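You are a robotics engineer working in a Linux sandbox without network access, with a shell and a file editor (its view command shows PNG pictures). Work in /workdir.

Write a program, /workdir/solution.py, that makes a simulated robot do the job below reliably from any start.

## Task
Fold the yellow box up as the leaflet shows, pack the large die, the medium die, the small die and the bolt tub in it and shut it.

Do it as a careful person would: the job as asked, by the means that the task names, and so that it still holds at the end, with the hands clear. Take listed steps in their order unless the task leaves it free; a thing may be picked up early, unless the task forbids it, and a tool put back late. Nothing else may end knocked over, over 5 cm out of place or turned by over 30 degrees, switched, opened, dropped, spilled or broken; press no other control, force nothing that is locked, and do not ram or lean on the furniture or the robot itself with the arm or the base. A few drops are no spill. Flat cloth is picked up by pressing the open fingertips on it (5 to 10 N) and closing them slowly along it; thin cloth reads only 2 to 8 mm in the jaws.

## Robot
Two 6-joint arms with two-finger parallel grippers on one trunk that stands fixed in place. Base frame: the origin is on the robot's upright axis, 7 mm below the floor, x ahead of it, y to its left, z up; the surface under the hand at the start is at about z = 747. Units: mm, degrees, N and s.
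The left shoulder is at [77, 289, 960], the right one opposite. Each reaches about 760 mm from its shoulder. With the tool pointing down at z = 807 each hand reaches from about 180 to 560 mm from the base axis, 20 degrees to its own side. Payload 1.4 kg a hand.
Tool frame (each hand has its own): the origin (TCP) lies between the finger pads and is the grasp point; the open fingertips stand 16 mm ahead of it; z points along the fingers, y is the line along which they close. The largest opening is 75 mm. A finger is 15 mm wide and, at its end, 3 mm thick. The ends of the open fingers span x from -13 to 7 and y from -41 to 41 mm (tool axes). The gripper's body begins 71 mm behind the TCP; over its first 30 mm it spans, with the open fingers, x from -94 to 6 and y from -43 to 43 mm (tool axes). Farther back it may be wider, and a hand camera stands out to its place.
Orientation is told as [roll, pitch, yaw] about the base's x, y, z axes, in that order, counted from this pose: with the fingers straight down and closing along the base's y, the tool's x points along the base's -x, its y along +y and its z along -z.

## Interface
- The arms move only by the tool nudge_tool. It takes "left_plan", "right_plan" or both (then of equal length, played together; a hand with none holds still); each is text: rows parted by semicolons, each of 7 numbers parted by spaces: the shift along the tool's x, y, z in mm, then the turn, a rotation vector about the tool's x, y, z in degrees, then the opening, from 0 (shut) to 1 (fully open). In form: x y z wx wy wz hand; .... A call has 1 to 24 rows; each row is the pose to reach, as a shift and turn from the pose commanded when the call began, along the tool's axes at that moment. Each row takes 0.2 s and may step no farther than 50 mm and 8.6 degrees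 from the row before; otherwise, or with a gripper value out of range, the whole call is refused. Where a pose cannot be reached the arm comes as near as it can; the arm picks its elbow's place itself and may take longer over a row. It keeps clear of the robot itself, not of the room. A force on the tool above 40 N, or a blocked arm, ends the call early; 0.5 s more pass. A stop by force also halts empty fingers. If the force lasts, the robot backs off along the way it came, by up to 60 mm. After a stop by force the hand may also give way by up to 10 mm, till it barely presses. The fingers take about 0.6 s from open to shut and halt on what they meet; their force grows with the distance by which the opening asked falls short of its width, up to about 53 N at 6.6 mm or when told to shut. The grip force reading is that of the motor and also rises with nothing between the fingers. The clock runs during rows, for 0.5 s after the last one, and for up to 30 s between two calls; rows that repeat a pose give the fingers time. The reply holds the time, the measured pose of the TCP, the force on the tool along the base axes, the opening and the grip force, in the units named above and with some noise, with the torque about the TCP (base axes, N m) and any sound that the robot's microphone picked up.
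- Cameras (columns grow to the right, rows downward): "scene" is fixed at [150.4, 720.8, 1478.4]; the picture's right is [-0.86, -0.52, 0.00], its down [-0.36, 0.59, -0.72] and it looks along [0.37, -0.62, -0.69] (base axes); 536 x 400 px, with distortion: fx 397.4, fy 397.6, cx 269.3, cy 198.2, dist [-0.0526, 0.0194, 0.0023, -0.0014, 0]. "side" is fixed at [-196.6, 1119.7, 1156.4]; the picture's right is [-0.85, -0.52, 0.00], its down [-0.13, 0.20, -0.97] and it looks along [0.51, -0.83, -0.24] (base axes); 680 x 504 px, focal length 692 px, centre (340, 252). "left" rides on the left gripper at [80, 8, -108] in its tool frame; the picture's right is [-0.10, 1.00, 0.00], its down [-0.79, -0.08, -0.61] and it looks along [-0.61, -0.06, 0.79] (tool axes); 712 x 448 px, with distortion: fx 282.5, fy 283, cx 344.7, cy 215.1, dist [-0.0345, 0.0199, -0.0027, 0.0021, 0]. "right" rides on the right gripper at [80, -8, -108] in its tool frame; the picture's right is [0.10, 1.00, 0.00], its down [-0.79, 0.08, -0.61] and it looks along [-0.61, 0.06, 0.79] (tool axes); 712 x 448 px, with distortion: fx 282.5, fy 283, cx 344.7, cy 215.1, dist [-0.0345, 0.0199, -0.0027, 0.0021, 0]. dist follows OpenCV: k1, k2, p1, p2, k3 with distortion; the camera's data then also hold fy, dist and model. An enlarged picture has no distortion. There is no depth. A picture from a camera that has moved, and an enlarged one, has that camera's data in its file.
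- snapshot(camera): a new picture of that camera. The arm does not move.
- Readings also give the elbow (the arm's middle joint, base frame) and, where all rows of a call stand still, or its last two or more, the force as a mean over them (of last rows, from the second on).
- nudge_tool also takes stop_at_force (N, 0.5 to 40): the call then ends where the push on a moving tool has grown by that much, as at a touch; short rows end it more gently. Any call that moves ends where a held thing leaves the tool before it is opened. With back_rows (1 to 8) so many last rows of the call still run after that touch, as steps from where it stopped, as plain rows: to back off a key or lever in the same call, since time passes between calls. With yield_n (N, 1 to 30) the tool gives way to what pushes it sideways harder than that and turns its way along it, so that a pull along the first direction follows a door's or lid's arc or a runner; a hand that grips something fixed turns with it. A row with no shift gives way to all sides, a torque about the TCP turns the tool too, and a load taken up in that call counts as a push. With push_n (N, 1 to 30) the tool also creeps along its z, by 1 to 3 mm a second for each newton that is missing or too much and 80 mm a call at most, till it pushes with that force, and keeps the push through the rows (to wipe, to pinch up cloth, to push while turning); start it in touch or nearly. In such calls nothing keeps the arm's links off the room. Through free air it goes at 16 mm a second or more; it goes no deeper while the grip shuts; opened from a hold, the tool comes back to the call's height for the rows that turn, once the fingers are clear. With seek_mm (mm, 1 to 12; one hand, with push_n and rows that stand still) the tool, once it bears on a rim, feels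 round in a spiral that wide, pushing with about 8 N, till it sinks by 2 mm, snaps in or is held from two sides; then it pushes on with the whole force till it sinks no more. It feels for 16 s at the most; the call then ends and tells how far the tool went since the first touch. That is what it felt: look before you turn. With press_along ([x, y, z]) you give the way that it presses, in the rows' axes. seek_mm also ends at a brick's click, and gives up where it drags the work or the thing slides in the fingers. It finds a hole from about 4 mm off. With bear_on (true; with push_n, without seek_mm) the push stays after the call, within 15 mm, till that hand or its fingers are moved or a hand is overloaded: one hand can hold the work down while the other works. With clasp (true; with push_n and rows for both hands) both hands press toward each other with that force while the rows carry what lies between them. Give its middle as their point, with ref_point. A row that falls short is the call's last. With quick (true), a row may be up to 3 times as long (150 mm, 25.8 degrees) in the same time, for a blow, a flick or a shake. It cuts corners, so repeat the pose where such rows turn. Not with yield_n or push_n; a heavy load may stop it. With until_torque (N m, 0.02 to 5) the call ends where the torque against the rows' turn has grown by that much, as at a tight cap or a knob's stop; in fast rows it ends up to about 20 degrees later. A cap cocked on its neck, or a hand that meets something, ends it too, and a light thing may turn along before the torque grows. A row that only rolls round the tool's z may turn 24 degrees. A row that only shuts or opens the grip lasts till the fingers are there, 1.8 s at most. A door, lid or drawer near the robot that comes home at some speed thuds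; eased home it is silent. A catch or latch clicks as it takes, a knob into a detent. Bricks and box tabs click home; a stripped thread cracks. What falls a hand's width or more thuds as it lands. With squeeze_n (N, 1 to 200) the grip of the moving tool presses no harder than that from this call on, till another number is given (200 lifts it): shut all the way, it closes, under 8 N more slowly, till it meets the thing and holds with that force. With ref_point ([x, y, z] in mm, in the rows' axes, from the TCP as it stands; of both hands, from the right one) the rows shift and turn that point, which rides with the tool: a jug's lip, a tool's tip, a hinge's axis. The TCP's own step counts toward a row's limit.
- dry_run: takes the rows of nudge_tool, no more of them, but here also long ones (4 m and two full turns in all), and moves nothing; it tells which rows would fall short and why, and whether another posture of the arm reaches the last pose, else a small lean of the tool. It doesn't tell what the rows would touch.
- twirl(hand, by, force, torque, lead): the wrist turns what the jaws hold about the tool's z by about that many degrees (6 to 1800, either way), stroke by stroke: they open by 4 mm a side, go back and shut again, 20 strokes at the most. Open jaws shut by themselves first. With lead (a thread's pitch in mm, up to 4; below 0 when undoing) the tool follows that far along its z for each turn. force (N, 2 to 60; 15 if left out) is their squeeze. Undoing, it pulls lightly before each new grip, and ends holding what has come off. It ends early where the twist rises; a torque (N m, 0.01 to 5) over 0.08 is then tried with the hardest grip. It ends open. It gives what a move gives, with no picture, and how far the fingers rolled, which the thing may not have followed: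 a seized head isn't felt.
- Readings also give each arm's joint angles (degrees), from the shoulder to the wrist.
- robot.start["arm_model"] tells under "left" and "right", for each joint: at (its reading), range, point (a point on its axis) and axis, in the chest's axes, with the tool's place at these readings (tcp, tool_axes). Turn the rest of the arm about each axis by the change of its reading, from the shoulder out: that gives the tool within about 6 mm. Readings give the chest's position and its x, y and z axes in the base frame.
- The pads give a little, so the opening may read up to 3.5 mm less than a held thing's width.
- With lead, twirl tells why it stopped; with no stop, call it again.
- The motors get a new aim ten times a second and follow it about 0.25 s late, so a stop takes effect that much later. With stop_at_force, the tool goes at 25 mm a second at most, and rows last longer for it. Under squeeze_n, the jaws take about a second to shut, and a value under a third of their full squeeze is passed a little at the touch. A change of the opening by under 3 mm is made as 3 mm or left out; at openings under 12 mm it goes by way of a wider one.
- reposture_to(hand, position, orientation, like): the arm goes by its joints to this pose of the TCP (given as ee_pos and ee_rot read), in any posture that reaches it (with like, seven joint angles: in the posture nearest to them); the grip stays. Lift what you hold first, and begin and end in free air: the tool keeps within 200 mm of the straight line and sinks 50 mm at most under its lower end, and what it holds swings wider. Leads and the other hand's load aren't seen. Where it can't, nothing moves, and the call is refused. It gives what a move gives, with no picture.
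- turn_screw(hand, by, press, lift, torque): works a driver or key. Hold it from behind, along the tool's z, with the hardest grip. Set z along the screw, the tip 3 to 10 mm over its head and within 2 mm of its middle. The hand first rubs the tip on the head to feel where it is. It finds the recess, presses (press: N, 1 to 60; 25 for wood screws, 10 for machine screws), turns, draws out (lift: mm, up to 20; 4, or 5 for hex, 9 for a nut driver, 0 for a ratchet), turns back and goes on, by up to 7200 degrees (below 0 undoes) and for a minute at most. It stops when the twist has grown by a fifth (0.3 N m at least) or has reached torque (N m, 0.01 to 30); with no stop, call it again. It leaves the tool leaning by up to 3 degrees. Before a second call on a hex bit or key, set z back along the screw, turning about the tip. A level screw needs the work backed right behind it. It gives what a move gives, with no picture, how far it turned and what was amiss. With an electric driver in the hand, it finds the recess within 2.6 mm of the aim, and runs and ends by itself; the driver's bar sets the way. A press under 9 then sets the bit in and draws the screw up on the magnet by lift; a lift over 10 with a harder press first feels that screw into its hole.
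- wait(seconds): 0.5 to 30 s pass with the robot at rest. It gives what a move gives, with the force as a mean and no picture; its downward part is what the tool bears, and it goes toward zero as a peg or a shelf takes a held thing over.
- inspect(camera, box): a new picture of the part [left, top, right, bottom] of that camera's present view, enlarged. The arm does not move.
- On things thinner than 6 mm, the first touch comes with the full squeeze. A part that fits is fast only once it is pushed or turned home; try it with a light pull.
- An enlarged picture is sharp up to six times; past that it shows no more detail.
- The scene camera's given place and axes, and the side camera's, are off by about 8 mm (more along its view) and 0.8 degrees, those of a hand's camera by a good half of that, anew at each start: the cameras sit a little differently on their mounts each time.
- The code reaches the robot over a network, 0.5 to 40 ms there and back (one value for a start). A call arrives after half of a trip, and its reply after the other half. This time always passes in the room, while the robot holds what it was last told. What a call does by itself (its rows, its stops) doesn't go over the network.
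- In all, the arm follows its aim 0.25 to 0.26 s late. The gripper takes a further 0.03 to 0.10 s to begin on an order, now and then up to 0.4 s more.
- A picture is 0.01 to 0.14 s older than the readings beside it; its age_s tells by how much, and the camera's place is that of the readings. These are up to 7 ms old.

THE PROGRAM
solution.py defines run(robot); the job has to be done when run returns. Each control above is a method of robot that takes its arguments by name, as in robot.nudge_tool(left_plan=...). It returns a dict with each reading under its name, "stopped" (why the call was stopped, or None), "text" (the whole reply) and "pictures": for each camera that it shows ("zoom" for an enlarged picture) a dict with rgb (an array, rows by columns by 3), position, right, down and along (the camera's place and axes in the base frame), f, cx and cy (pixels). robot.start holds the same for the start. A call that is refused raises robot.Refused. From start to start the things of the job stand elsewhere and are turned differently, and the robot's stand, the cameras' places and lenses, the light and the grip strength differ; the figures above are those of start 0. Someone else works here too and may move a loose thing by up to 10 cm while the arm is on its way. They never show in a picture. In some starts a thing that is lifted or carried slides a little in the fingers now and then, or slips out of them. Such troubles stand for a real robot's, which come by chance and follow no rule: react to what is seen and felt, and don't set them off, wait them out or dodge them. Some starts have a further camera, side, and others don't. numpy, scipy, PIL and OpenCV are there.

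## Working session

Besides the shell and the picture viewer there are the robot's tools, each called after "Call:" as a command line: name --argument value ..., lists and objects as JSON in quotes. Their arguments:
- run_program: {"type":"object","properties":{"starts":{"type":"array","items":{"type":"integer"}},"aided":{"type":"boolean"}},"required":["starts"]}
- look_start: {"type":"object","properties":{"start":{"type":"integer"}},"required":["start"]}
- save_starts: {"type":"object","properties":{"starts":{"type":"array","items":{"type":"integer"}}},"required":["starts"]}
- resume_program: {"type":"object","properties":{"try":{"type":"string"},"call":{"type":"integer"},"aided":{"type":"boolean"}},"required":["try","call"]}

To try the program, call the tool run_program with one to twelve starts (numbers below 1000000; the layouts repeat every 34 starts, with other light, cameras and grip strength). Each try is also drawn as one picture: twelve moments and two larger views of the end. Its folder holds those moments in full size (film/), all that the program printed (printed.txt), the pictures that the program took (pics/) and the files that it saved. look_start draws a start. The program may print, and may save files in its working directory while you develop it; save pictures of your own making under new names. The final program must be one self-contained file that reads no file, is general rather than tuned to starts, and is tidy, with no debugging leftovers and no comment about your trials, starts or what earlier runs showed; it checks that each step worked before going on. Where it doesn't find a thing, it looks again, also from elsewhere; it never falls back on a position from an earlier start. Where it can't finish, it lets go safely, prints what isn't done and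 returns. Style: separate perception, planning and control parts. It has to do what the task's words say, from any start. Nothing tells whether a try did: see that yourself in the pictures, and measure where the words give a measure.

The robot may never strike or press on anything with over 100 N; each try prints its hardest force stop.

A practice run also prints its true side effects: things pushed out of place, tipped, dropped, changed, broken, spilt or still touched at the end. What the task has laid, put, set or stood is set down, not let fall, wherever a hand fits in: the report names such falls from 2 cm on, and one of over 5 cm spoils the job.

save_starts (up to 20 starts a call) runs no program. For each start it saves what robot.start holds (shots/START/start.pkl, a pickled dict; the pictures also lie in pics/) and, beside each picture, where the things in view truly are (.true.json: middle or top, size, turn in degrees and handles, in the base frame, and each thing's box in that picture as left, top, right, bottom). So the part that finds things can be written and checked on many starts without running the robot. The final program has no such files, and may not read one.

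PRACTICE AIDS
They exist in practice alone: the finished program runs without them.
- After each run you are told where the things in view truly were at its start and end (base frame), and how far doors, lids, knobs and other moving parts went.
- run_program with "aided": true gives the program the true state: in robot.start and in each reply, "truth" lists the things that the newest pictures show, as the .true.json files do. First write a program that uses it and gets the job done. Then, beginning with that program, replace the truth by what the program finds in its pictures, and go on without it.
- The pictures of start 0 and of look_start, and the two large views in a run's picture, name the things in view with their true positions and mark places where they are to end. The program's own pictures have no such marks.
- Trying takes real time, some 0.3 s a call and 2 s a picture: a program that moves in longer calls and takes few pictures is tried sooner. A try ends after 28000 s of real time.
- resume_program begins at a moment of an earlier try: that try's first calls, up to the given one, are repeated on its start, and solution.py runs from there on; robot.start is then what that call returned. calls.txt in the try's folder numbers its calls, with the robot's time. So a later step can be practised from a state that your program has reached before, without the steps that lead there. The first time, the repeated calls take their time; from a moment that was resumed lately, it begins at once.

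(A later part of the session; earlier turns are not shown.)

```bash
cd /workdir && cat src/ctl.py src/bench.py
```

```text
FRICTION_LAG = np.array([0.42, 1.45, 0.9, 1.35, 0.95, 1.05])
STIFFNESS = np.array([75.0, 75.0, 75.0, 13.0, 13.0, 10.0])
WRIST_DELAY = np.array([0, 0, 0, 0.45, 0.45, 0.45])


class Hindered(Exception):
    """A move could not be made or was stopped; it may be tried again."""


class GiveUp(Exception):
    """The job cannot be finished."""


class Step:
    """A waypoint: tool pose, jaw width (None keeps it), and the force (N) that a point of the tool exerts."""

    def __init__(self, T, width=None, force=(0, 0, 0), speed=None, at=TIP):
        torque = np.cross(T[:3, :3] @ (at - TIP) / 1000, force)
        self.T, self.width, self.load, self.speed = T, width, np.r_[force, torque].astype(float), speed


class Arm:
    """One arm: its calibration, where it is, and where it has been told to be."""

    def __init__(self, start, hand):
        self.hand, self.side = hand, 1 if hand == "left" else -1
        self.chain = Chain(start, hand)
        self.chain.low[2] = 21.0
        self.offset = np.zeros(6)
        self.base, self.flange = np.eye(4), np.eye(4)
        self.mount = self.stated_mount = inv(read_pose(start, hand)) @ View(start["pictures"][hand]).pose
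        self.lag, self.bias, self.lead = FRICTION_LAG.copy(), np.zeros(6), np.zeros(6)
        self.grip, self.load = 1.0, np.zeros(6)
        self.read(start)
        self.q_aim, self.q_cmd, self.anchored = self.q.copy(), None, False

    def read(self, reply):
        self.q = self.chain.ik(read_pose(reply, self.hand))
        self.opening = reply[self.hand + "_opening"]
        self.force, self.torque = np.array(reply[self.hand + "_wrist_force"]), np.array(reply[self.hand + "_torque"])

    def pose_at(self, q):
        return self.base @ self.chain.fk(q + self.offset) @ self.flange

    @property
    def pose(self):
        return self.pose_at(self.q)

    @property
    def aim(self):
        return self.pose_at(self.q_aim)

    def angles(self, T):
        """Motor angles for true tool poses."""
        return self.chain.ik(inv(self.base) @ T @ inv(self.flange)) - self.offset

    def slack(self, q):
        """Degrees left to the nearest joint limit."""
        return np.minimum(q - self.chain.low, self.chain.high - q).min(-1)

    def solve(self, T, q=None, margin=2.5):
        """Motor angles within the limits for a true tool pose, and by how much they miss it."""
        q = np.clip(self.angles(T), self.chain.low + margin, self.chain.high - margin)
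        distance, angle = gap(self.pose_at(q), T)
        return q, distance + 3 * angle

    def give(self, q, load):
        """How far (degrees) the soft joints give way under a load at the fingertips."""
        T, J = self.chain.fk_jacobian(q)
        torque = load[3:] + np.cross(T[:3, :3] @ TIP / 1000, load[:3])
        return np.degrees((J[:3].T @ load[:3] / 1000 + J[3:].T @ torque) / STIFFNESS)

    def command(self, q, load, ahead):
        """The motor command that, friction and load allowed for, takes the arm on to q."""
        self.lead = np.clip(self.lead + (q - self.q_aim) / 0.15, -1, 1)
        self.q_aim, self.load = q, load
        q = q + ahead + self.bias + self.lag * self.lead + self.give(q, load)
        return np.clip(q, self.chain.low + 0.3, self.chain.high - 0.3)


class Rig:
    """Both arms, moved together along paths of true tool poses."""

    def __init__(self, robot):
        self.robot = robot
        self.left, self.right = self.arms = Arm(robot.start, "left"), Arm(robot.start, "right")
        self.reply, self.heard = robot.start, ""

    def take(self, reply):
        for arm in self.arms:
            arm.read(reply)
        self.reply = reply
        self.heard += str(reply.get("heard") or "")
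        return reply

    def anchor(self, arm, q=None):
        """Commands an absolute pose, so that the command is known exactly."""
        q = arm.q if q is None else q
        T = arm.chain.fk(q)
        angles = Rotation.from_matrix(T[:3, :3] @ TOOL_DOWN).as_euler("xyz", degrees=True)
        self.take(self.robot.reposture_to(hand=arm.hand, position=[float(v) for v in T[:3, 3]],
                                          orientation=[float(v) for v in angles]))
        arm.q_cmd, arm.q_aim, arm.lead, arm.anchored = q.copy(), arm.q.copy(), np.zeros(6), True

    def send(self, rows, **options):
        """Plays rows of (motor command, opening) for each arm. The jaws' slip alarm is passed over."""
        rows = {arm: list(steps) for arm, steps in rows.items()}
        while any(rows.values()):
            origins = {arm: arm.chain.fk(arm.q_cmd) for arm in rows}
            plans, played = {arm: [] for arm in rows}, []
            previous = {arm: arm.q_cmd for arm in rows}
            for k in range(len(next(iter(rows.values())))):
                gaps = [gap(arm.chain.fk(previous[arm]), arm.chain.fk(steps[k][0])) for arm, steps in rows.items()]
                parts = int(max(max(d / 45, a / 8) for d, a in gaps)) + 1
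                if len(played) + parts > 24:
                    break
                played += [k] * parts
                for arm, steps in rows.items():
                    for i in range(1, parts + 1):
                        D = inv(origins[arm]) @ arm.chain.fk(previous[arm] + (steps[k][0] - previous[arm]) * i / parts)
                        numbers = [*D[:3, 3], *np.degrees(rotvec(D[:3, :3])), steps[k][1]]
                        plans[arm].append(" ".join("%.3f" % v for v in numbers))
                    previous[arm] = steps[k][0]
            reply = self.take(self.robot.nudge_tool(**{arm.hand + "_plan": ";".join(p) for arm, p in plans.items()}, **options))
            short = [k + ": " + str(v) for k, v in reply.items() if "out of reach" in k]
            stopped = reply["stopped"] or ""
            row = re.search(r"row (\d+)", stopped)
            last = played[min(int(row.group(1)), len(played)) - 1] if row else played[-1]
            for arm, steps in rows.items():
                arm.q_cmd, arm.grip = steps[last]
                if stopped or short:
                    arm.q_cmd, arm.anchored = arm.q.copy(), False
            if short or (stopped and "left the tool" not in stopped):
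                for arm in rows:
                    arm.q_aim, arm.load = arm.q.copy(), np.zeros(6)
                raise Hindered(stopped + str(short))
            rows = {arm: steps[last + (not stopped):] for arm, steps in rows.items()}
        return True

    def go(self, paths, speed=100.0, **options):
        """Moves each arm through its waypoints; the arms reach waypoints of the same number together."""
        paths = {arm: [s if isinstance(s, Step) else Step(s) for s in (path if isinstance(path, list) else [path])]
                 for arm, path in paths.items()}
        targets = {arm: [] for arm in paths}
        last = {arm: (arm.aim, arm.q_aim, arm.grip, arm.load) for arm in paths}
        for k in range(max(map(len, paths.values()))):
            goals = {arm: path[min(k, len(path) - 1)] for arm, path in paths.items()}
            gaps = [(*gap(last[arm][0], goal.T), np.linalg.norm((goal.load - last[arm][3])[:3])) for arm, goal in goals.items()]
            pace = min(goal.speed or speed for goal in goals.values())
            swing = max(np.abs(arm.solve(goal.T)[0] - last[arm][1])[:4].max() for arm, goal in goals.items())
            count = int(np.ceil(max(max(d / min(0.2 * pace, 32), max(a, swing) / min(0.06 * pace, 6.5), f / 4, 0.1) for d, a, f in gaps)))
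            for arm, goal in goals.items():
                T, q, grip, load = last[arm]
                new_grip = grip if goal.width is None else float(np.clip(goal.width / JAWS, 0, 1))
                for s in np.arange(1, count + 1) / count:
                    q, miss = arm.solve(blend(T, goal.T, s), q)
                    if miss > 6:
                        raise Hindered(f"{arm.hand} hand misses {goal.T[:3, 3].round()} by {miss:.0f} at {q.round()}")
                    targets[arm].append((q, grip + s * (new_grip - grip), load + s * (goal.load - load)))
                last[arm] = (goal.T, q, new_grip, goal.load)
        return self.play(targets, **options)

    def play(self, targets, **options):
        """Plays rows of (motor angles, opening, load), with the sluggish wrist joints led a little."""
        rows = {}
        for arm, steps in targets.items():
            steps = steps + steps[-1:]
            angles = np.array([arm.q_aim] + [step[0] for step in steps + steps[-1:]])
            ahead = (angles[2:] - angles[:-2]) / 2 * WRIST_DELAY
            rows[arm] = [(arm.command(q, load, lead), grip) for (q, grip, load), lead in zip(steps, ahead)]
        return self.send(rows, **options)

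    def settle(self, *arms, tolerance=1.2, rounds=4):
        """Corrects what friction has left between the arms' aims and their readings."""
        for _ in range(rounds):
            rows = {}
            for arm in arms:
                distance, angle = gap(arm.pose @ pose(p=TIP), arm.aim @ pose(p=TIP))
                if distance > tolerance or angle > 0.8 * tolerance:
                    error = arm.q_aim - arm.q
                    lead = np.where(np.abs(error) > [0.08, 0.1, 0.12, 0.2, 0.2, 0.4], np.sign(error), 0)
                    pull = (arm.q_cmd - arm.q) * lead
                    step = 0.75 * error * np.abs(lead) + lead * np.maximum(0.72 * arm.lag - pull, 0)
                    arm.lead = np.where(lead == 0, arm.lead, lead)
                    rows[arm] = [(np.clip(arm.q_cmd + step, arm.chain.low + 0.3, arm.chain.high - 0.3), arm.grip)] * 2
            if not rows:
                return
            self.send(rows)

    def set_grip(self, grips, **options):
        self.send({arm: [(arm.q_cmd, grip)] for arm, grip in grips.items()}, **options)
SEARCH_RADIUS = 830.0


class Eyes:
    """Takes pictures, with each camera where the calibration puts it and the arms masked."""

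    def __init__(self, rig):
        self.rig = rig
        self.fixed = {name: picture for name, picture in rig.robot.start["pictures"].items() if name in ("scene", "side")}
        self.corrections = dict.fromkeys(sorted(self.fixed), np.eye(4))

    def masked(self, view):
        for arm in self.rig.arms:
            centres, radii = arm_balls(arm, arm.q, arm.opening)
            view.hide(centres, radii + 8)
        return view

    def from_hand(self, arm):
        view = View(self.rig.robot.snapshot(camera=arm.hand)["pictures"][arm.hand])
        arm.q = arm.chain.ik(view.pose @ inv(arm.stated_mount))
        view.pose, view.spread = arm.pose @ arm.mount, np.repeat([0.4, 1.5], 3)
        return self.masked(view)

    def from_room(self, camera, points=None):
        """A fixed camera's view, enlarged round the points if some are given."""
        if points is None:
            view = View(self.rig.robot.snapshot(camera=camera)["pictures"][camera])
        else:
            whole = View(self.fixed[camera])
            whole.pose = self.corrections[camera] @ whole.pose
            pixels, size = whole.project(points), np.array([whole.width, whole.height])
            corners = np.r_[np.clip(pixels.min(0) - 14, 0, size - 60), np.clip(pixels.max(0) + 14, 60, size)]
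            view = View(self.rig.robot.inspect(camera=camera, box=[int(v) for v in corners])["pictures"]["zoom"])
        view.pose = self.corrections[camera] @ view.pose
        return self.masked(view)


class Bench:
    """The robot with what it knows of the room and the box: it looks, and takes the hands about without collisions."""

    def __init__(self, robot):
        self.rig = Rig(robot)
        self.eyes = Eyes(self.rig)
        self.room = self.box = None
        self.rests, self.pinning = {}, None

    def other(self, arm):
        return self.rig.right if arm is self.rig.left else self.rig.left

    def travel(self, arm, goal, width=None, weight=0.0):
        """Takes a hand, and what it holds if that has a weight (N), through free air to a pose."""
        grip = arm.grip if width is None else width / JAWS
        if arm.solve(goal)[1] > 6:
            raise Hindered(f"the {arm.hand} hand does not reach its place")
        rows, lack = route(self.room, self.box, arm, self.other(arm), goal, max(arm.opening, grip * JAWS), 15 * (weight > 0))
        if lack > 14:
            raise Hindered(f"the {arm.hand} hand has no free way")
        grips = np.linspace(arm.grip, grip, len(rows) + 1)[1:]
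        self.rig.play({arm: [(q, g, np.eye(6)[2] * weight) for q, g in zip(rows, grips)]}, **({} if weight else {"squeeze_n": 200}))
        if not arm.anchored and not weight:
            self.rig.anchor(arm, rows[-1])

    def park(self, arm):
        if gap(arm.aim, self.rests[arm.hand])[0] > 30:
            self.travel(arm, self.rests[arm.hand], JAWS)

    def make_way(self, arm, poses):
        """Parks the other arm if it is in the way of these poses."""
        other, poses = self.other(arm), np.concatenate([poses, above(poses, 70)])
        if arm_clearance(other, other.q_aim, other.opening, arm, arm.angles(poses), JAWS) < 110:
            self.park(other)

    def pin(self, arm, T, force=22.0):
        """Presses the box to the table with shut fingers."""
        self.make_way(arm, T[None])
        self.travel(arm, T @ pose(p=(0, 0, -60)), 0)
        self.rig.go({arm: T @ pose(p=(0, 0, -12))}, 120)
        self.rig.settle(arm, tolerance=3)
        self.pinning = arm
        self.rig.go({arm: [T, Step(T, force=(0, 0, -force))]}, 25)

    def unpin(self):
        if self.pinning:
            arm, self.pinning = self.pinning, None
            self.rig.go({arm: [arm.aim, above(arm.aim, 8), above(arm.aim, 8) @ pose(p=(0, 0, -60))]}, 120)

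    def let_go(self):
        """Opens the jaws a little and lifts both hands clear of whatever they touch."""
        for arm in sorted(self.rig.arms, key=lambda arm: arm is self.pinning):
            grip = min(arm.opening + 16, JAWS) / JAWS
            with suppress(Hindered):
                self.rig.play({arm: [(arm.q, grip, np.zeros(6))] * 3}, squeeze_n=200)
            for away in (0, 30, 60):
                with suppress(Hindered):
                    start = pose(p=(away, arm.side * away, 25 + away)) @ arm.pose
                    rows = np.linspace(arm.q, raised(arm, start, self.room.level + 80), 3 if away else 6)[1:]
                    self.rig.play({arm: [(q, grip, np.zeros(6)) for q in rows]})
                    break
        self.pinning = None

    def observe(self, arms=(), loose=None):
        """Finds the box's place and folds anew; if these hands and the scene camera show too little, looks from elsewhere."""
        loose = loose or {}
        views = [self.eyes.from_hand(arm) for arm in arms]
        for camera in self.eyes.corrections:
            views.append(self.eyes.from_room(camera, self.box.points()))
        self.box, doubt = track_box(self.box, views, loose)
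        return views

    def look_at(self, arm, points, rank=0):
        """A view of some points from a good place for the hand's camera; a higher rank gives a less good one."""
        postures = lookouts(self.room, self.box, arm, self.other(arm), points)
        if not len(postures):
            raise Hindered(f"the {arm.hand} hand has no place to look from")
        self.travel(arm, arm.pose_at(postures[min(rank, len(postures) - 1)]), JAWS)
        return self.eyes.from_hand(arm)

    def find(self, items):
        """Finds items anew: the right hand looks from one place after another till it has seen each close by."""
        arm, places = self.rig.right, self.room.places(-60)
        places = places[np.linalg.norm(places - arm.chain.points[0], axis=1) < SEARCH_RADIUS]
        places[:, 2] += CARD * (panel_at(apply(inv(self.box.pose), places)[:, :2]) == 0)
        unseen, close = places[self.room.support(places) > 0][::23], []
        self.park(self.rig.left)
        far = [self.eyes.from_room(camera, unseen) for camera in self.eyes.corrections]
        for look in range(9):
            found = find_items(items, places, far + close, self.box)
            sure = {item: place for item, place in found.items() if item_scores(item, place[None], close, self.box, 3)[0] > ITEM_SEEN}
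            for item in items:
                item.place = found.get(item)
            if len(sure) == len(items):
                return
            doubtful = np.array([place for item, place in found.items() if item not in sure])
            close.append(self.look_at(arm, doubtful if len(doubtful) and look % 3 < 2 else unseen, 12 * look))
            left = ~close[-1].sees(unseen) | (np.linalg.norm(unseen - close[-1].pose[:3, 3], axis=1) > 380)
            unseen = unseen[left] if left.any() else unseen
        raise GiveUp("the " + " and the ".join(item.name for item in items if item not in sure) + " cannot be found")

    def look_round(self, arm, sightings):
        """Calibrates an arm and its camera by looking at the flat blank from many sides; gives the views."""
        self.park(self.other(arm))
        postures = lookouts(self.room, self.box, arm, self.other(arm), self.box.points()[::23])
        views, close_ups = [], []
        for choice in (postures, postures[1::3], postures[2::3]):
            for q in spread_out(choice, 7, arm.q):
                self.travel(arm, arm.chain.fk(q), JAWS)
                close_ups.append(View(self.rig.robot.inspect(camera=arm.hand, box=FINGERTIP_WINDOW)["pictures"]["zoom"]))
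                view = self.eyes.from_hand(arm)
                if locate_camera(view, self.box, [4.0, 25.0]):
                    views.append(view)
                    sightings.append((arm, arm.q, inv(self.box.pose) @ view.pose))
                    self.box = Box(calibrate_arms(sightings, self.box.pose)[0])
            if len(views) >= 5 and calibrate_mount(arm, close_ups):
                self.box = Box(calibrate_arms(sightings, self.box.pose)[0])
                return views
        raise GiveUp(f"the {arm.hand} hand's camera does not find the flat box")

    def survey(self):
        """Finds the flat blank, calibrates the arms and the cameras on it, and maps the table."""
        rig, eyes = self.rig, self.eyes
        scene = eyes.masked(View(eyes.fixed["scene"]))
        self.box = fit_box(Box(search_blank(scene, ROUGH_LEVEL)[0]), [scene], (12, 8, 5, 4), 20, {})[0]
        self.room = map_room([scene], self.box)
        places = [np.array(eyes.fixed[camera]["position"]) for camera in eyes.corrections]
        for arm in rig.arms:
            rig.anchor(arm)
            self.rests[arm.hand] = resting_pose(self.room, self.box, arm, places)
        sightings, views = [], []
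        for arm in rig.arms:
            views += self.look_round(arm, sightings)
        self.park(rig.right)
        for view, sighting in zip(views, sightings):
            view.pose = self.box.pose @ sighting[2]
        for camera in list(eyes.corrections):
            view = eyes.from_room(camera, self.box.points())
            stated = view.pose
            if locate_camera(view, self.box, [1.0, 8.0]):
                eyes.corrections[camera] = view.pose @ inv(stated)
                views.append(eyes.from_room(camera))
            else:
                del eyes.corrections[camera]
        self.room = map_room(views, self.box)
        self.room.items = [Item(name) for name in ITEM_PROFILES]
        self.find(self.room.items)
```

```bash
cd /workdir && cat src/packing.py src/track.py tmp/hooks.py tmp/mk.py; ls tmp; ls runs 2>/dev/null | tail; ls
```

```text
def take_up(bench, item, places):
    """Finds an item close by, grips it and lifts it. Gives the arm, the place to take it to and the tool pose there."""
    rig, width = bench.rig, min(2 * item.radius + GRIP_ROOM, JAWS)
    for _ in range(4):
        arm, grip, place, release, _ = best_transfer(bench.room, bench.box, rig.arms, item, places)
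        bench.make_way(arm, np.array([grip, release]))
        bench.travel(arm, grip @ APPROACH, width)
        rig.settle(arm, tolerance=3)
        seen_at, likeness, _ = pinpoint(item, item.place, [bench.eyes.from_hand(arm)], bench.box)
        if likeness > ITEM_SEEN and np.linalg.norm(seen_at - item.place) < 10:
            break
        bench.find([item])
    else:
        raise Hindered(f"the {item.name} does not stay in sight")
    grip, item.place = pose(p=seen_at - item.place) @ grip, seen_at
    rig.go({arm: [grip @ APPROACH, grip @ pose(p=(0, 0, -10))]}, 60)
    rig.settle(arm, tolerance=2)
    rig.go({arm: grip}, 40)
    rig.set_grip({arm: 0}, squeeze_n=25 if item.lidded else 45)
    bench.note("gripped", arm)
    check_hold(arm, item)
    item.place = None
    rig.go({arm: Step(arm.pose_at(raised(arm, grip, bench.room.level + 50)), force=(0, 0, item.weight))}, 80)
    return arm, place, release


def check_hold(arm, item):
    if arm.opening < item.radius:
        raise Hindered(f"the {item.name} is not in the hand")


def transfer(bench, item, places):
    """Takes an item to the best of some places and sets it down there."""
    rig = bench.rig
    arm, place, release = take_up(bench, item, places)
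    bench.travel(arm, above(release, OVER_WALL), weight=item.weight)
    bench.note("carried", arm)
    rig.settle(arm, tolerance=2)
    check_hold(arm, item)
    rig.go({arm: [Step(above(release, 8), force=(0, 0, item.weight)), Step(release, force=(0, 0, -3), speed=15)]}, 50)
    bench.note("down", arm)
    check_hold(arm, item)
    width = arm.opening + 12
    rig.go({arm: [Step(release, width)] * 3 + [above(release, OVER_WALL)]}, 70, squeeze_n=200)
    item.place = place
    rig.set_grip({arm: 1})
    item.place, likeness, _ = pinpoint(item, place, [bench.eyes.from_hand(arm)], bench.box)
    if likeness < ITEM_SEEN:
        bench.find([item])


def set_aside(bench, item):
    """Stands an item on a free part of the table that is easy to reach."""
    transfer(bench, item, free_places(bench.room, bench.box, bench.rig.right, item))


def is_packed(box, item):
    return (np.abs(apply(inv(box.pose), item.place)[:2] - [0, 2]) + item.radius < [74, 54]).all()


def pack(bench, item):
    """Puts an item into a free corner of the box; one that stands too far off is first brought nearer."""
    room, box = bench.room, bench.box
    corners = free_corners(room, box, item)
    if best_transfer(room, box, bench.rig.arms, item, corners)[-1] > 25 and not item.fetched:
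        item.fetched = True
        set_aside(bench, item)
    else:
        transfer(bench, item, corners)


def shut_lid(bench, lowering, tucking):
    """One hand lowers the lid, the other tucks its flap in behind the front wall, and the first presses it home."""
    rig, upper, lower = bench.rig, lowering.arm, tucking.arm
    bench.make_way(upper, bench.box.pose @ lowering.keys)
    _, lid, along = raise_back_wall(bench, lowering)
    hinge = lowering.hinge.on(bench.box)
    rig.go({upper: [on_lid(hinge, 90, *stage, -35) for stage in np.linspace((lid, along), (66, 95), 6)[1:]]}, 50)
    rig.settle(upper, tolerance=2)
    bench.box = bench.box.folded({"back": 90, "lid": 66})
    bench.travel(lower, tucking.hinge.on(bench.box).hand((45, 95), -40), 0)
    bench.observe([lower], {"back": (70, 95), "lid": (40, 90), "flap": (30, 100)})
    hinge, front = lowering.hinge.on(bench.box), tucking.hinge.on(bench.box)

    def tuck(outward, up, push=0.0):
        return front.step((outward, up), -40, 0, force=(-push, 0))

    rig.go({lower: tuck(28, 94)})
    rig.settle(lower, tolerance=2)
    rig.go({lower: [tuck(6, 84), tuck(-8, 75, 1.5), tuck(-21, 71, 2)]}, 30)
    bench.note("tucked", lower)
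    rig.go({upper: on_lid(hinge, 90, 80, 95, -35, 1), lower: tuck(-14, 56, 2)}, 20)
    bench.note("lowered", upper)
    rig.go({lower: [tuck(8, 64), tuck(60, 100)]}, 50)
    rig.go({upper: [on_lid(hinge, 90, 90, 100, -35, 2), on_lid(hinge, 90, 92, 100, -35, 8)]}, 30)
    bench.note("home", upper)
    rig.go({upper: [on_lid(hinge, 90, angle, 100, -35) for angle in (90, 70, 50, 20)]}, 50)
    bench.box = bench.box.folded({"back": 90, "lid": 89, "flap": 90})
    rig.take(rig.robot.wait(seconds=5))
    bench.observe([lower, upper], {"back": (30, 95), "lid": (10, 95)})
CARRIES = np.array([[crease in lineage(name) for crease in NAMES] for name in NAMES])
EDGE_CONTRAST = 20.0


def card_met(frames, eye, targets):
    """For rays from the eye through targets, how far (mm) past the target each panel is met; infinite where it isn't."""
    R, p = frames[:, :3, :3], frames[:, None, :3, 3]
    start, way = (eye - p) @ R, (targets - eye) @ R
    share = (CARD / 2 - start[..., 2]) / np.where(np.abs(way[..., 2]) < 1e-6, 1e-6, way[..., 2])
    met = panel_at(start[..., :2] + share[..., None] * way[..., :2]) == np.arange(len(frames))[:, None]
    return np.where(met & (share > 0), (share - 1) * np.linalg.norm(targets - eye, axis=1), np.inf).T


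class Edges:
    """The rims of the named panels that a view ought to show, and how far off (mm) it shows an edge for each."""

    def __init__(self, view, box, names, reach):
        frames, eye = np.array(list(box.panels.values())), view.pose[:3, 3]
        folds = np.abs([box.folds[name] for name in NAMES])
        chosen = np.isin(RIM_PANEL, [NAMES.index(name) for name in names])
        chosen &= (RIM_BEYOND < 0) | (folds[np.maximum(RIM_PANEL, RIM_BEYOND)] > 25)
        panel, cut = RIM_PANEL[chosen], RIM_BEYOND[chosen] < 0
        R = frames[panel, :3, :3]
        points, outward, face = turned(R, RIM_POINT[chosen]) + frames[panel, :3, 3], turned(R, RIM_NORMAL[chosen]), R[..., 2]
        sight = unit(eye - points)
        facing = (sight * face).sum(1)
        points = points + face * np.sign(facing)[:, None] * CARD / 2
        across = unit(np.cross(sight, np.cross(outward, face))) * np.sign(facing)[:, None]
        own = np.eye(len(NAMES), dtype=bool)[panel]
        covered = ((card_met(frames, eye, points) < 0) & ~own).any(1)
        backed = (np.isfinite(card_met(frames, eye, points + 2.5 * across)) & ~own).any(1)
        shown = view.sees(points) & view.sees(points + 3 * across) & ~covered & (np.abs(facing) > 0.08) & (cut | ~backed)
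        self.panel, self.points, self.across, self.backed = panel[shown], points[shown], across[shown], backed[shown]
        self.measure(view, reach)

    def measure(self, view, reach):
        pixels = view.project(self.points)
        per_mm = view.project(self.points + self.across) - pixels
        self.grain = np.maximum(1 / (np.linalg.norm(per_mm, axis=1) + 1e-6), 0.6)
        steps = np.linspace(-reach, reach, 2 * int(np.clip(2.5 * reach, 4, 30)) + 1)
        inner, outer = (sample(view.smooth, pixels[:, None] + per_mm[:, None] * (steps + s * self.grain[:, None])[..., None])
                        for s in (-1.3, 1.3))
        drop = yellowness(inner) - yellowness(outer)
        shading = 0.8 * np.abs(inner[..., 1] - outer[..., 1]) * (np.minimum(yellowness(inner), yellowness(outer)) > 35)
        contrast = np.where(self.backed[:, None], np.maximum(drop, shading), drop)
        k, rows = (contrast * (1 - 0.3 * (steps / reach) ** 2))[:, 1:-1].argmax(1) + 1, np.arange(len(pixels))
        a, b, c = (contrast[rows, k + i] for i in (-1, 0, 1))
        self.offset = steps[k] + (steps[1] - steps[0]) * np.clip(0.5 * (a - c) / np.minimum(a - 2 * b + c, -1e-6), -1, 1)
        self.found = b > EDGE_CONTRAST
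        self.strength = np.clip(b / EDGE_CONTRAST - 0.5, 0, 1)

    def score(self):
        """Rims that are shown count for this shape of the box, missing ones against it."""
        return (self.strength - np.where(self.backed, 0.3, 0.5)).sum()


def edge_rows(edges, box, view):
    """How the edges move with the box's shift and turn and its folds, and with the camera's turn and shift."""
    frames = box.panels
    axes = np.array([frames[name][:3, :3] @ [*PANELS[name][2], 0] for name in NAMES])
    pivots = np.array([apply(frames[name], [*PANELS[name][1], CARD / 2]) for name in NAMES])
    axes[0] = [0, 0, 1]
    turns = (np.cross(axes, edges.points[:, None] - pivots) * edges.across[:, None]).sum(-1) * CARRIES[edges.panel]
    camera = np.c_[np.radians(np.cross(edges.points - view.pose[:3, 3], edges.across)), edges.across]
    return np.c_[edges.across[:, :2], np.radians(turns)], -camera


def fit_box(box, views, reaches, place_spread, fold_spread, names=NAMES):
    """Fits the box, and the views' poses within their spread, to the edges. Gives it and the doubt about each fold."""
    spread = np.concatenate([np.array([1, 1, 0.3]) * place_spread, [fold_spread.get(name, 0.01) for name in NAMES[1:]]]
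                            + [view.spread for view in views])
    total, count = np.zeros(len(spread)), len(NAMES) + 2
    for reach in reaches:
        rows, offsets, grains = [], [], []
        for k, view in enumerate(views):
            edges = Edges(view, box, names, reach)
            row = np.zeros((len(edges.points), len(spread)))
            row[:, :count], row[:, count + 6 * k:count + 6 * k + 6] = edge_rows(edges, box, view)
            used = edges.found & ((reach < 5) | ~edges.backed)
            rows.append(row[used]), offsets.append(edges.offset[used]), grains.append(edges.grain[used])
        J, offset, grain = np.vstack(rows), np.concatenate(offsets), np.concatenate(grains)
        step = np.zeros(len(spread))
        for scale in (0.6, 0.3, 0.2, 0.2):
            weight = 1 / (1 + ((offset - J @ step) / (scale * reach + 0.2 * grain)) ** 2) / (2.5 * grain + 0.2 * reach) ** 2
            H = (J.T * weight) @ J + np.diag(spread ** -2.0)
            step = np.linalg.solve(H, (J.T * weight) @ offset - total / spread ** 2)
        total += step
        box = Box(level_pose(*(box.pose[:3, 3] + [*step[:2], 0]), yaw_of(box.pose) + step[2]),
                  {name: box.folds[name] + change for name, change in zip(NAMES[1:], step[3:])})
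        for view, change in zip(views, step[count:].reshape(-1, 6)):
            view.pose = pose(nudged(change)[:3, :3] @ view.pose[:3, :3], view.pose[:3, 3] + change[3:])
    return box, dict(zip(NAMES, np.sqrt(np.diag(np.linalg.inv(H)))[2:]))


def agreement(box, views, names=NAMES):
    """The share of the box's outline that the views show where it ought to be, and the number of such points."""
    edges = [Edges(view, box, names, 3.0) for view in views]
    good = np.concatenate([(e.found & (np.abs(e.offset) < 0.7 + 0.6 * e.grain))[~e.backed] for e in edges])
    return good.sum() / max(len(good), 1), good.sum()


def search_place(box, views, span=130.0, turn=45.0):
    """The place near its last one at which most of the box falls on yellow."""
    body = apply(inv(box.pose), box.points())[::17]
    shifts = np.array(list(product(np.linspace(-span, span, 27), np.linspace(-span, span, 27), [0]))) + box.pose[:3, 3]
    masks = [cv2.GaussianBlur((yellowness(view.smooth) > 45).astype(np.float32), (0, 0), 2) for view in views]
    best = (-np.inf, box)
    for yaw in yaw_of(box.pose) + np.linspace(-turn, turn, 19):
        points = body @ rot("z", yaw).T + shifts[:, None]
        score = sum(np.where(view.sees(points), sample(mask, view.project(points)), 0.75).sum(1) for view, mask in zip(views, masks))
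        if score.max() > best[0]:
            best = (score.max(), box.moved(level_pose(*shifts[score.argmax()], yaw)))
    return best[1]


def search_fold(box, views, name, low, high, apart=()):
    """The box with one crease at the angle that the views bear out best."""
    names = [panel for panel in carried_by(name) if panel not in apart]
    boxes = [box.folded({name: angle}) for angle in np.arange(low, high + 1, 2.5)]
    return max(boxes, key=lambda b: sum(Edges(view, b, names, 1.6).score() for view in views)
               - 0.05 * abs(b.folds[name] - box.folds[name]))


def track_box(box, views, loose):
    """Follows the box from its expected state; loose gives the range of each crease that may be far from that."""
    steady = [name for name in NAMES if name not in carried_by(*loose)]
    cameras, expected = [view.pose for view in views], box
    box = fit_box(box, views, (14, 9, 6, 4, 2.5), 15, {}, steady)[0]
    if agreement(box, views, steady)[0] < 0.45:
        for view, camera in zip(views, cameras):
            view.pose = camera
        box = fit_box(search_place(expected, views), views, (14, 9, 6, 4, 2.5), 15, {}, steady)[0]
    for name, (low, high) in loose.items():
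        later = [crease for crease in loose if name in lineage(crease)[1:]]
        box = search_fold(box, views, name, low, high, carried_by(*later))
    return fit_box(box, views, (4.5, 3, 2, 1.5), 3, {name: 15 if name in loose else 4 for name in NAMES})
# ---------------- dev hooks
from copy import deepcopy
import pickle,time,base64,zlib,traceback
np.set_printoptions(precision=1,suppress=True,linewidth=200)
TN={'left side':'near_side','right side':'far_side','left front ear':'near_front_ear','left back ear':'near_back_ear','right front ear':'far_front_ear','right back ear':'far_back_ear','front wall':'front','wall top':'top','inner wall':'inner','back wall':'back','lid':'lid','left lid wing':'near_wing','right lid wing':'far_wing','lid flap':'flap'}
SHORT={'near_side':'ns','far_side':'fs','near_front_ear':'nfe','near_back_ear':'nbe','far_front_ear':'ffe','far_back_ear':'fbe','near_wing':'nw','far_wing':'fw'}
class D: n=0; t=0; truth={}; fresh=set(); M=np.eye(4); out=[]; obs=[]; states={}; calls=[]; t0=time.time(); pics=0
def log(*a): D.out.append(' '.join(str(x) for x in a)); open('dev.txt','w').write('\n'.join(D.out)+'\n')
_print=print
def print(*a): log('PRINT #%d'%D.n,*a); _print(*[str(x)[:110] for x in a])
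class Rec:
    def __init__(s,robot): s.r=robot; s.start=robot.start; s.Refused=robot.Refused; s.take(robot.start)
    def take(s,r):
        for t in r.get('truth',[]): n=t['name'].replace('yellow box ',''); n=TN.get(n,n); D.truth[n]=t; D.fresh.add(n)
        D.t=r.get('t',D.t)
    def __getattr__(s,n):
        f=getattr(s.r,n)
        def g(**k):
            D.n+=1; r=f(**k)
            if r.get('pictures'):
                s.take(r)
                for p in r['pictures'].values(): p['number']=D.pics; D.pics+=1
            D.t=r.get('t',D.t); D.calls.append((D.n,n,{k:v for k,v in r.items() if k not in('pictures','text')}))
            if r.get('heard') or r.get('stopped'): log('   [%d]'%D.n,r.get('heard') or '',(r.get('stopped') or '')[:70])
            return r
        return g
_vi=View.__init__
def _vinit(s,p): _vi(s,p); s.number=p.get('number')
View.__init__=_vinit
def vdata(v): return dict(number=v.number,pose=v.pose.copy(),spread=v.spread,hidden=zlib.compress(v.hidden.tobytes()))
def true_box():
    b=D.truth['yellow box']; c=b['centre']
    B=D.M@level_pose(c[0],c[1],0,b['yaw']); B[2,3]=D.level
    return Box(B,{n:t['now'] for n,t in D.truth.items() if 'now' in t and n in PANELS})
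def wrap(owner,name):
    def deco(f):
        old=getattr(owner,name) if owner else globals()[name]
        new=lambda *a,**k:f(old,*a,**k)
        setattr(owner,name,new) if owner else globals().__setitem__(name,new)
    return deco
def fs(F,names): return ' '.join('%s=%.0f'%(SHORT.get(n,n),F[n]) for n in names)
@wrap(None,'track_box')
def _(old,box,views,loose):
    rec=dict(n=D.n,pose=box.pose,folds=box.folds,loose=loose,views=[vdata(v) for v in views]); D.obs.append(rec)
    b,doubt=old(box,views,loose); s='  see#%d (%.0f,%.0f,%.0f) %s agree %.2f/%d'%(D.n,*b.pose[:2,3],yaw_of(b.pose),fs(b.folds,loose),*agreement(b,views))
    if gap(b.pose,box.pose)[0]>4 or gap(b.pose,box.pose)[1]>2: s+=' moved %.0f/%.0f'%gap(b.pose,box.pose)
    if D.truth:
        t=true_box(); rec.update(true_pose=t.pose,true_folds=t.folds,fresh=set(D.fresh))
        bad=[n for n in NAMES[1:] if n in D.fresh and abs(t.folds[n]-b.folds[n])>4]
        if bad: s+=' TRUE '+fs(t.folds,bad)+' SEEN '+fs(b.folds,bad)
        if CHEAT: b=b.folded({n:t.folds[n] for n in bad})
        if 'yellow box' in D.fresh and (gap(t.pose,b.pose)[0]>3.5 or gap(t.pose,b.pose)[1]>1.5):
            s+=' POSE OFF %.1f/%.1f'%gap(t.pose,b.pose)
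            if CHEAT: b=b.moved(t.pose)
        if D.truth['yellow box'].get('tilt'): s+=' tilt %s'%D.truth['yellow box']['tilt']
    log(s); return b,doubt
@wrap(Bench,'observe')
def _(old,self,*a,**k): D.fresh.clear(); return old(self,*a,**k)
def _note(self,tag,arm):
    s='   %s#%d tip %s dev %s op %.1f'%(tag,D.n,tip_of(inv(self.box.pose)@arm.pose),tip_of(inv(self.box.pose)@arm.pose)-tip_of(inv(self.box.pose)@arm.aim),arm.opening)
    if D.truth and NOTES:
        D.fresh.clear(); self.eyes.from_room(list(self.eyes.corrections)[-1],self.box.points()); F=true_box().folds
        s+=' '+fs(F,[n for n in NAMES if n in D.fresh and abs(F[n]-self.box.folds[n])>2])
    log(s)
Bench.note=_note
@wrap(None,'calibrate_arms')
def _(old,*a): r=old(*a); D.res=r[1]; return r
@wrap(None,'calibrate_mount')
def _(old,arm,v): r=old(arm,v); log('mount',arm.hand,r,arm.mount[:3,3]-arm.stated_mount[:3,3]); return r
def checkpoint(b):
    room=(D.room,[i.__dict__ for i in b.room.items])
    D.states[D.n]=zlib.compress(pickle.dumps(dict(arms=[dict(a.__dict__,chain=None) for a in b.rig.arms],room=room,box=(b.box.pose,b.box.folds),rests=b.rests,corr=b.eyes.corrections,M=D.M,truth=D.truth,start=D.start,n=D.n,left=D.left)))
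@wrap(Room,'__init__')
def _(old,r,*a): D.room=a; old(r,*a)
@wrap(None,'map_room')
def _(old,views,box):
    D.obs.append(dict(survey=[vdata(v) for v in views],pose=box.pose,truth=deepcopy(D.truth))); D.level=box.pose[2,3]
    if D.truth: D.M=np.eye(4); D.M=box.pose@inv(true_box().pose)
    return old(views,box)
def ierr(i,p): return '%.0f'%np.linalg.norm(apply(D.M,D.truth[i.name]['centre'])[:2]-p[:2])+('T%s'%D.truth[i.name]['tilt'] if D.truth[i.name].get('tilt',0)>5 else '') if i.name in D.truth else '(%.0f,%.0f)'%tuple(p[:2])
@wrap(None,'find_items')
def _(old,items,places,views,box):
    D.finding=True; r=old(items,places,views,box); D.finding=False
    D.obs.append(dict(n=D.n,items=[i.name for i in items],views=[vdata(v) for v in views],pose=box.pose,folds=box.folds,truth=deepcopy(D.truth)))
    log('   find#%d'%D.n,len(views),[i.name[0]+ierr(i,p) for i,p in r.items()]); return r
@wrap(None,'pinpoint')
def _(old,i,near,views,box):
    r=old(i,near,views,box)
    if not getattr(D,'finding',0):
        D.obs.append(dict(n=D.n,items=[i.name],near=near,views=[vdata(v) for v in views],pose=box.pose,folds=box.folds,truth=deepcopy(D.truth)))
        log('   spot#%d %s shift %s like %.2f err'%(D.n,i.name,(r[0]-near)[:2],r[1]),ierr(i,r[0]))
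    return r
@wrap(Bench,'survey')
def _(old,b):
    if STATE:
        for a,d in zip(b.rig.arms,STATE['arms']): d.pop('chain'); a.__dict__.update(d)
        r=STATE['room']
        if isinstance(r,dict): r=((r['level'],r['inset']>0,r['fixtures']),[dict(place=np.r_[d['place'],r['level']]) for d in r['items']])
        b.room=Room(*r[0]); b.room.items=[Item(n) for n in ITEM_PROFILES]
        for i,d in zip(b.room.items,r[1]): i.place=d['place']
        b.box=Box(*STATE['box']); b.rests=STATE['rests']; b.eyes.corrections=STATE['corr']; D.M=STATE['M']; D.level=b.room.level
        b.observe(); return
    old(b)
    log('survey #%d t=%.0f wall %.0f'%(D.n,D.t,time.time()-D.t0),len(D.res),'rms',np.sqrt(((D.res*[1.5,1.5,1.5,.35,.35,.35])**2).mean(0)),list(b.eyes.corrections),b.box.pose[:3,3],'%.0f'%yaw_of(b.box.pose))
@wrap(None,'fold_next')
def _(old,b,stage,later):
    if STATE and STATE.get('left',99)<len(later): return True
    D.left=len(later); checkpoint(b)
    if any(t.label==STOP for t in stage): raise SystemError('dev stop')
    return old(b,stage,later)
for _n in('pack_next','shut_next'):
    @wrap(None,_n)
    def _(old,b,_n=_n):
        if STATE and STATE.get('left',99)==-2 and _n[0]=='p': return True
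        D.left=-1-(_n[0]=='s'); checkpoint(b); log('#%d t=%.0f %s -'%(D.n,D.t,_n[:4]))
        if STOP==_n[:4]: raise SystemError('dev stop')
        return old(b)
@wrap(None,'perform')
def _(old,b,task,way,pin):
    h=getattr(way,'hinge',None)
    log('#%d t=%.0f/%.0f %s %s'%(D.n,D.t,time.time()-D.t0,task.label,way.arm.hand[0]),(h.along,h.flip,h.slant) if h else (way.flip,way.lead,way.goal),'' if pin is None else 'pin %s tilt %.0f'%(tip_of(pin)[:2],np.degrees(np.arccos(-pin[2,2]))))
    return old(b,task,way,pin)
@wrap(None,'relocate')
def _(old,b,way,T): log('#%d t=%.0f %s %s to (%.0f,%.0f,%.0f)'%(D.n,D.t,'carry' if way.grips else 'drag',way.arm.hand[0],*T[:2,3],yaw_of(T))); return old(b,way,T)
@wrap(None,'run')
def _(old,robot):
    global STATE
    R=Rec(robot); STATE=BLOB and pickle.loads(zlib.decompress(base64.b64decode(BLOB)))
    if STATE:
        R.start=deepcopy(STATE['start']); D.n=STATE['n']; D.truth=STATE['truth'] if CHEAT else {}
        for p in R.start['pictures'].values(): p['rgb']=np.zeros(p['rgb'],np.uint8)
    D.start=dict(R.start,pictures={c:dict(p,rgb=p['rgb'].shape) for c,p in R.start['pictures'].items()})
    try: old(R)
    except SystemError: pass
    except Exception: log(traceback.format_exc()[-900:]); _print('CRASH',traceback.format_exc()[-300:])
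    finally:
        log('END #%d t=%.0f wall %.0f'%(D.n,D.t,time.time()-D.t0)); pickle.dump(dict(obs=D.obs,states=D.states,calls=D.calls,M=D.M),open('dev.pkl','wb'))
"""mk.py [final] [run=NNN call=N] [STOP=label CHEAT=0 NOTES=0] [extra=file]: builds solution.py from src (+ dev hooks)."""
import sys,pickle,base64,glob,os
os.chdir('/workdir'); o=dict(a.split('=') for a in sys.argv[1:] if '=' in a)
s='\n\n'.join(open(f'src/{p}.py').read() for p in open('src/ORDER').read().split())
if 'final' not in sys.argv:
    blob=None
    if 'run' in o: blob=base64.b64encode(pickle.load(open(glob.glob(f'runs/{o["run"]}*/dev.pkl')[0],'rb'))['states'][int(o['call'])])
    s+='\n\nBLOB=%r\nSTOP=%r\nCHEAT=%s\nNOTES=%s\n'%(blob,o.get('STOP'),o.get('CHEAT',1),o.get('NOTES',1))+open('tmp/hooks.py').read()
    if 'extra' in o: s+=open('tmp/'+o['extra']).read()
compile(s,'s','exec'); open('solution.py','w').write(s); print(len(s.splitlines()),'lines')
a1.py
a10.py
a11.py
a12.py
a13.py
a2.py
a3.py
a4.py
a5.py
a6.py
a7.py
a8.py
a9.py
all.png
b1.py
b2.py
b3.py
b4.py
b5.py
ba.pkl
build.py
c1.py
c2.py
c3.py
c4.py
c5.py
c6.py
cl.py
d1.py
d2.py
d3.py
d4.py
d5.py
d6.py
dev.py
e1.py
e10.py
e11.py
e12.py
e13.py
e14.py
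e15.py
e16.py
e17.py
e18.py
e19.py
e2.py
e20.py
e21.py
e22.py
e23.py
e24.py
e25.py
e3.py
e4.py
e5.py
e6.py
e7.py
e8.py
e9.py
ed.py
f1.py
g0.png
g1.png
g10.png
g2.png
g3.png
g4.png
g5.png
g6.png
g7.png
g8.png
g9.png
hooks.py
ims0.pkl
ims1.pkl
keep_close.py
last.sh
leaf.png
left.png
lg.py
lib.py
libold.py
logh.py
logv.py
m.png
m0.png
mk.py
mock.py
mont.py
o0.txt
o1.txt
pv.py
right.png
scene.png
side.png
state.py
truth.py
views0.pkl
097_start10
098_start10
099_start21
099_start26
100_start10
100_start21
100_start26
101_start10
101_start21
101_start26
pics
runs
shots
solution.py
src
src_old
start0
tmp
```

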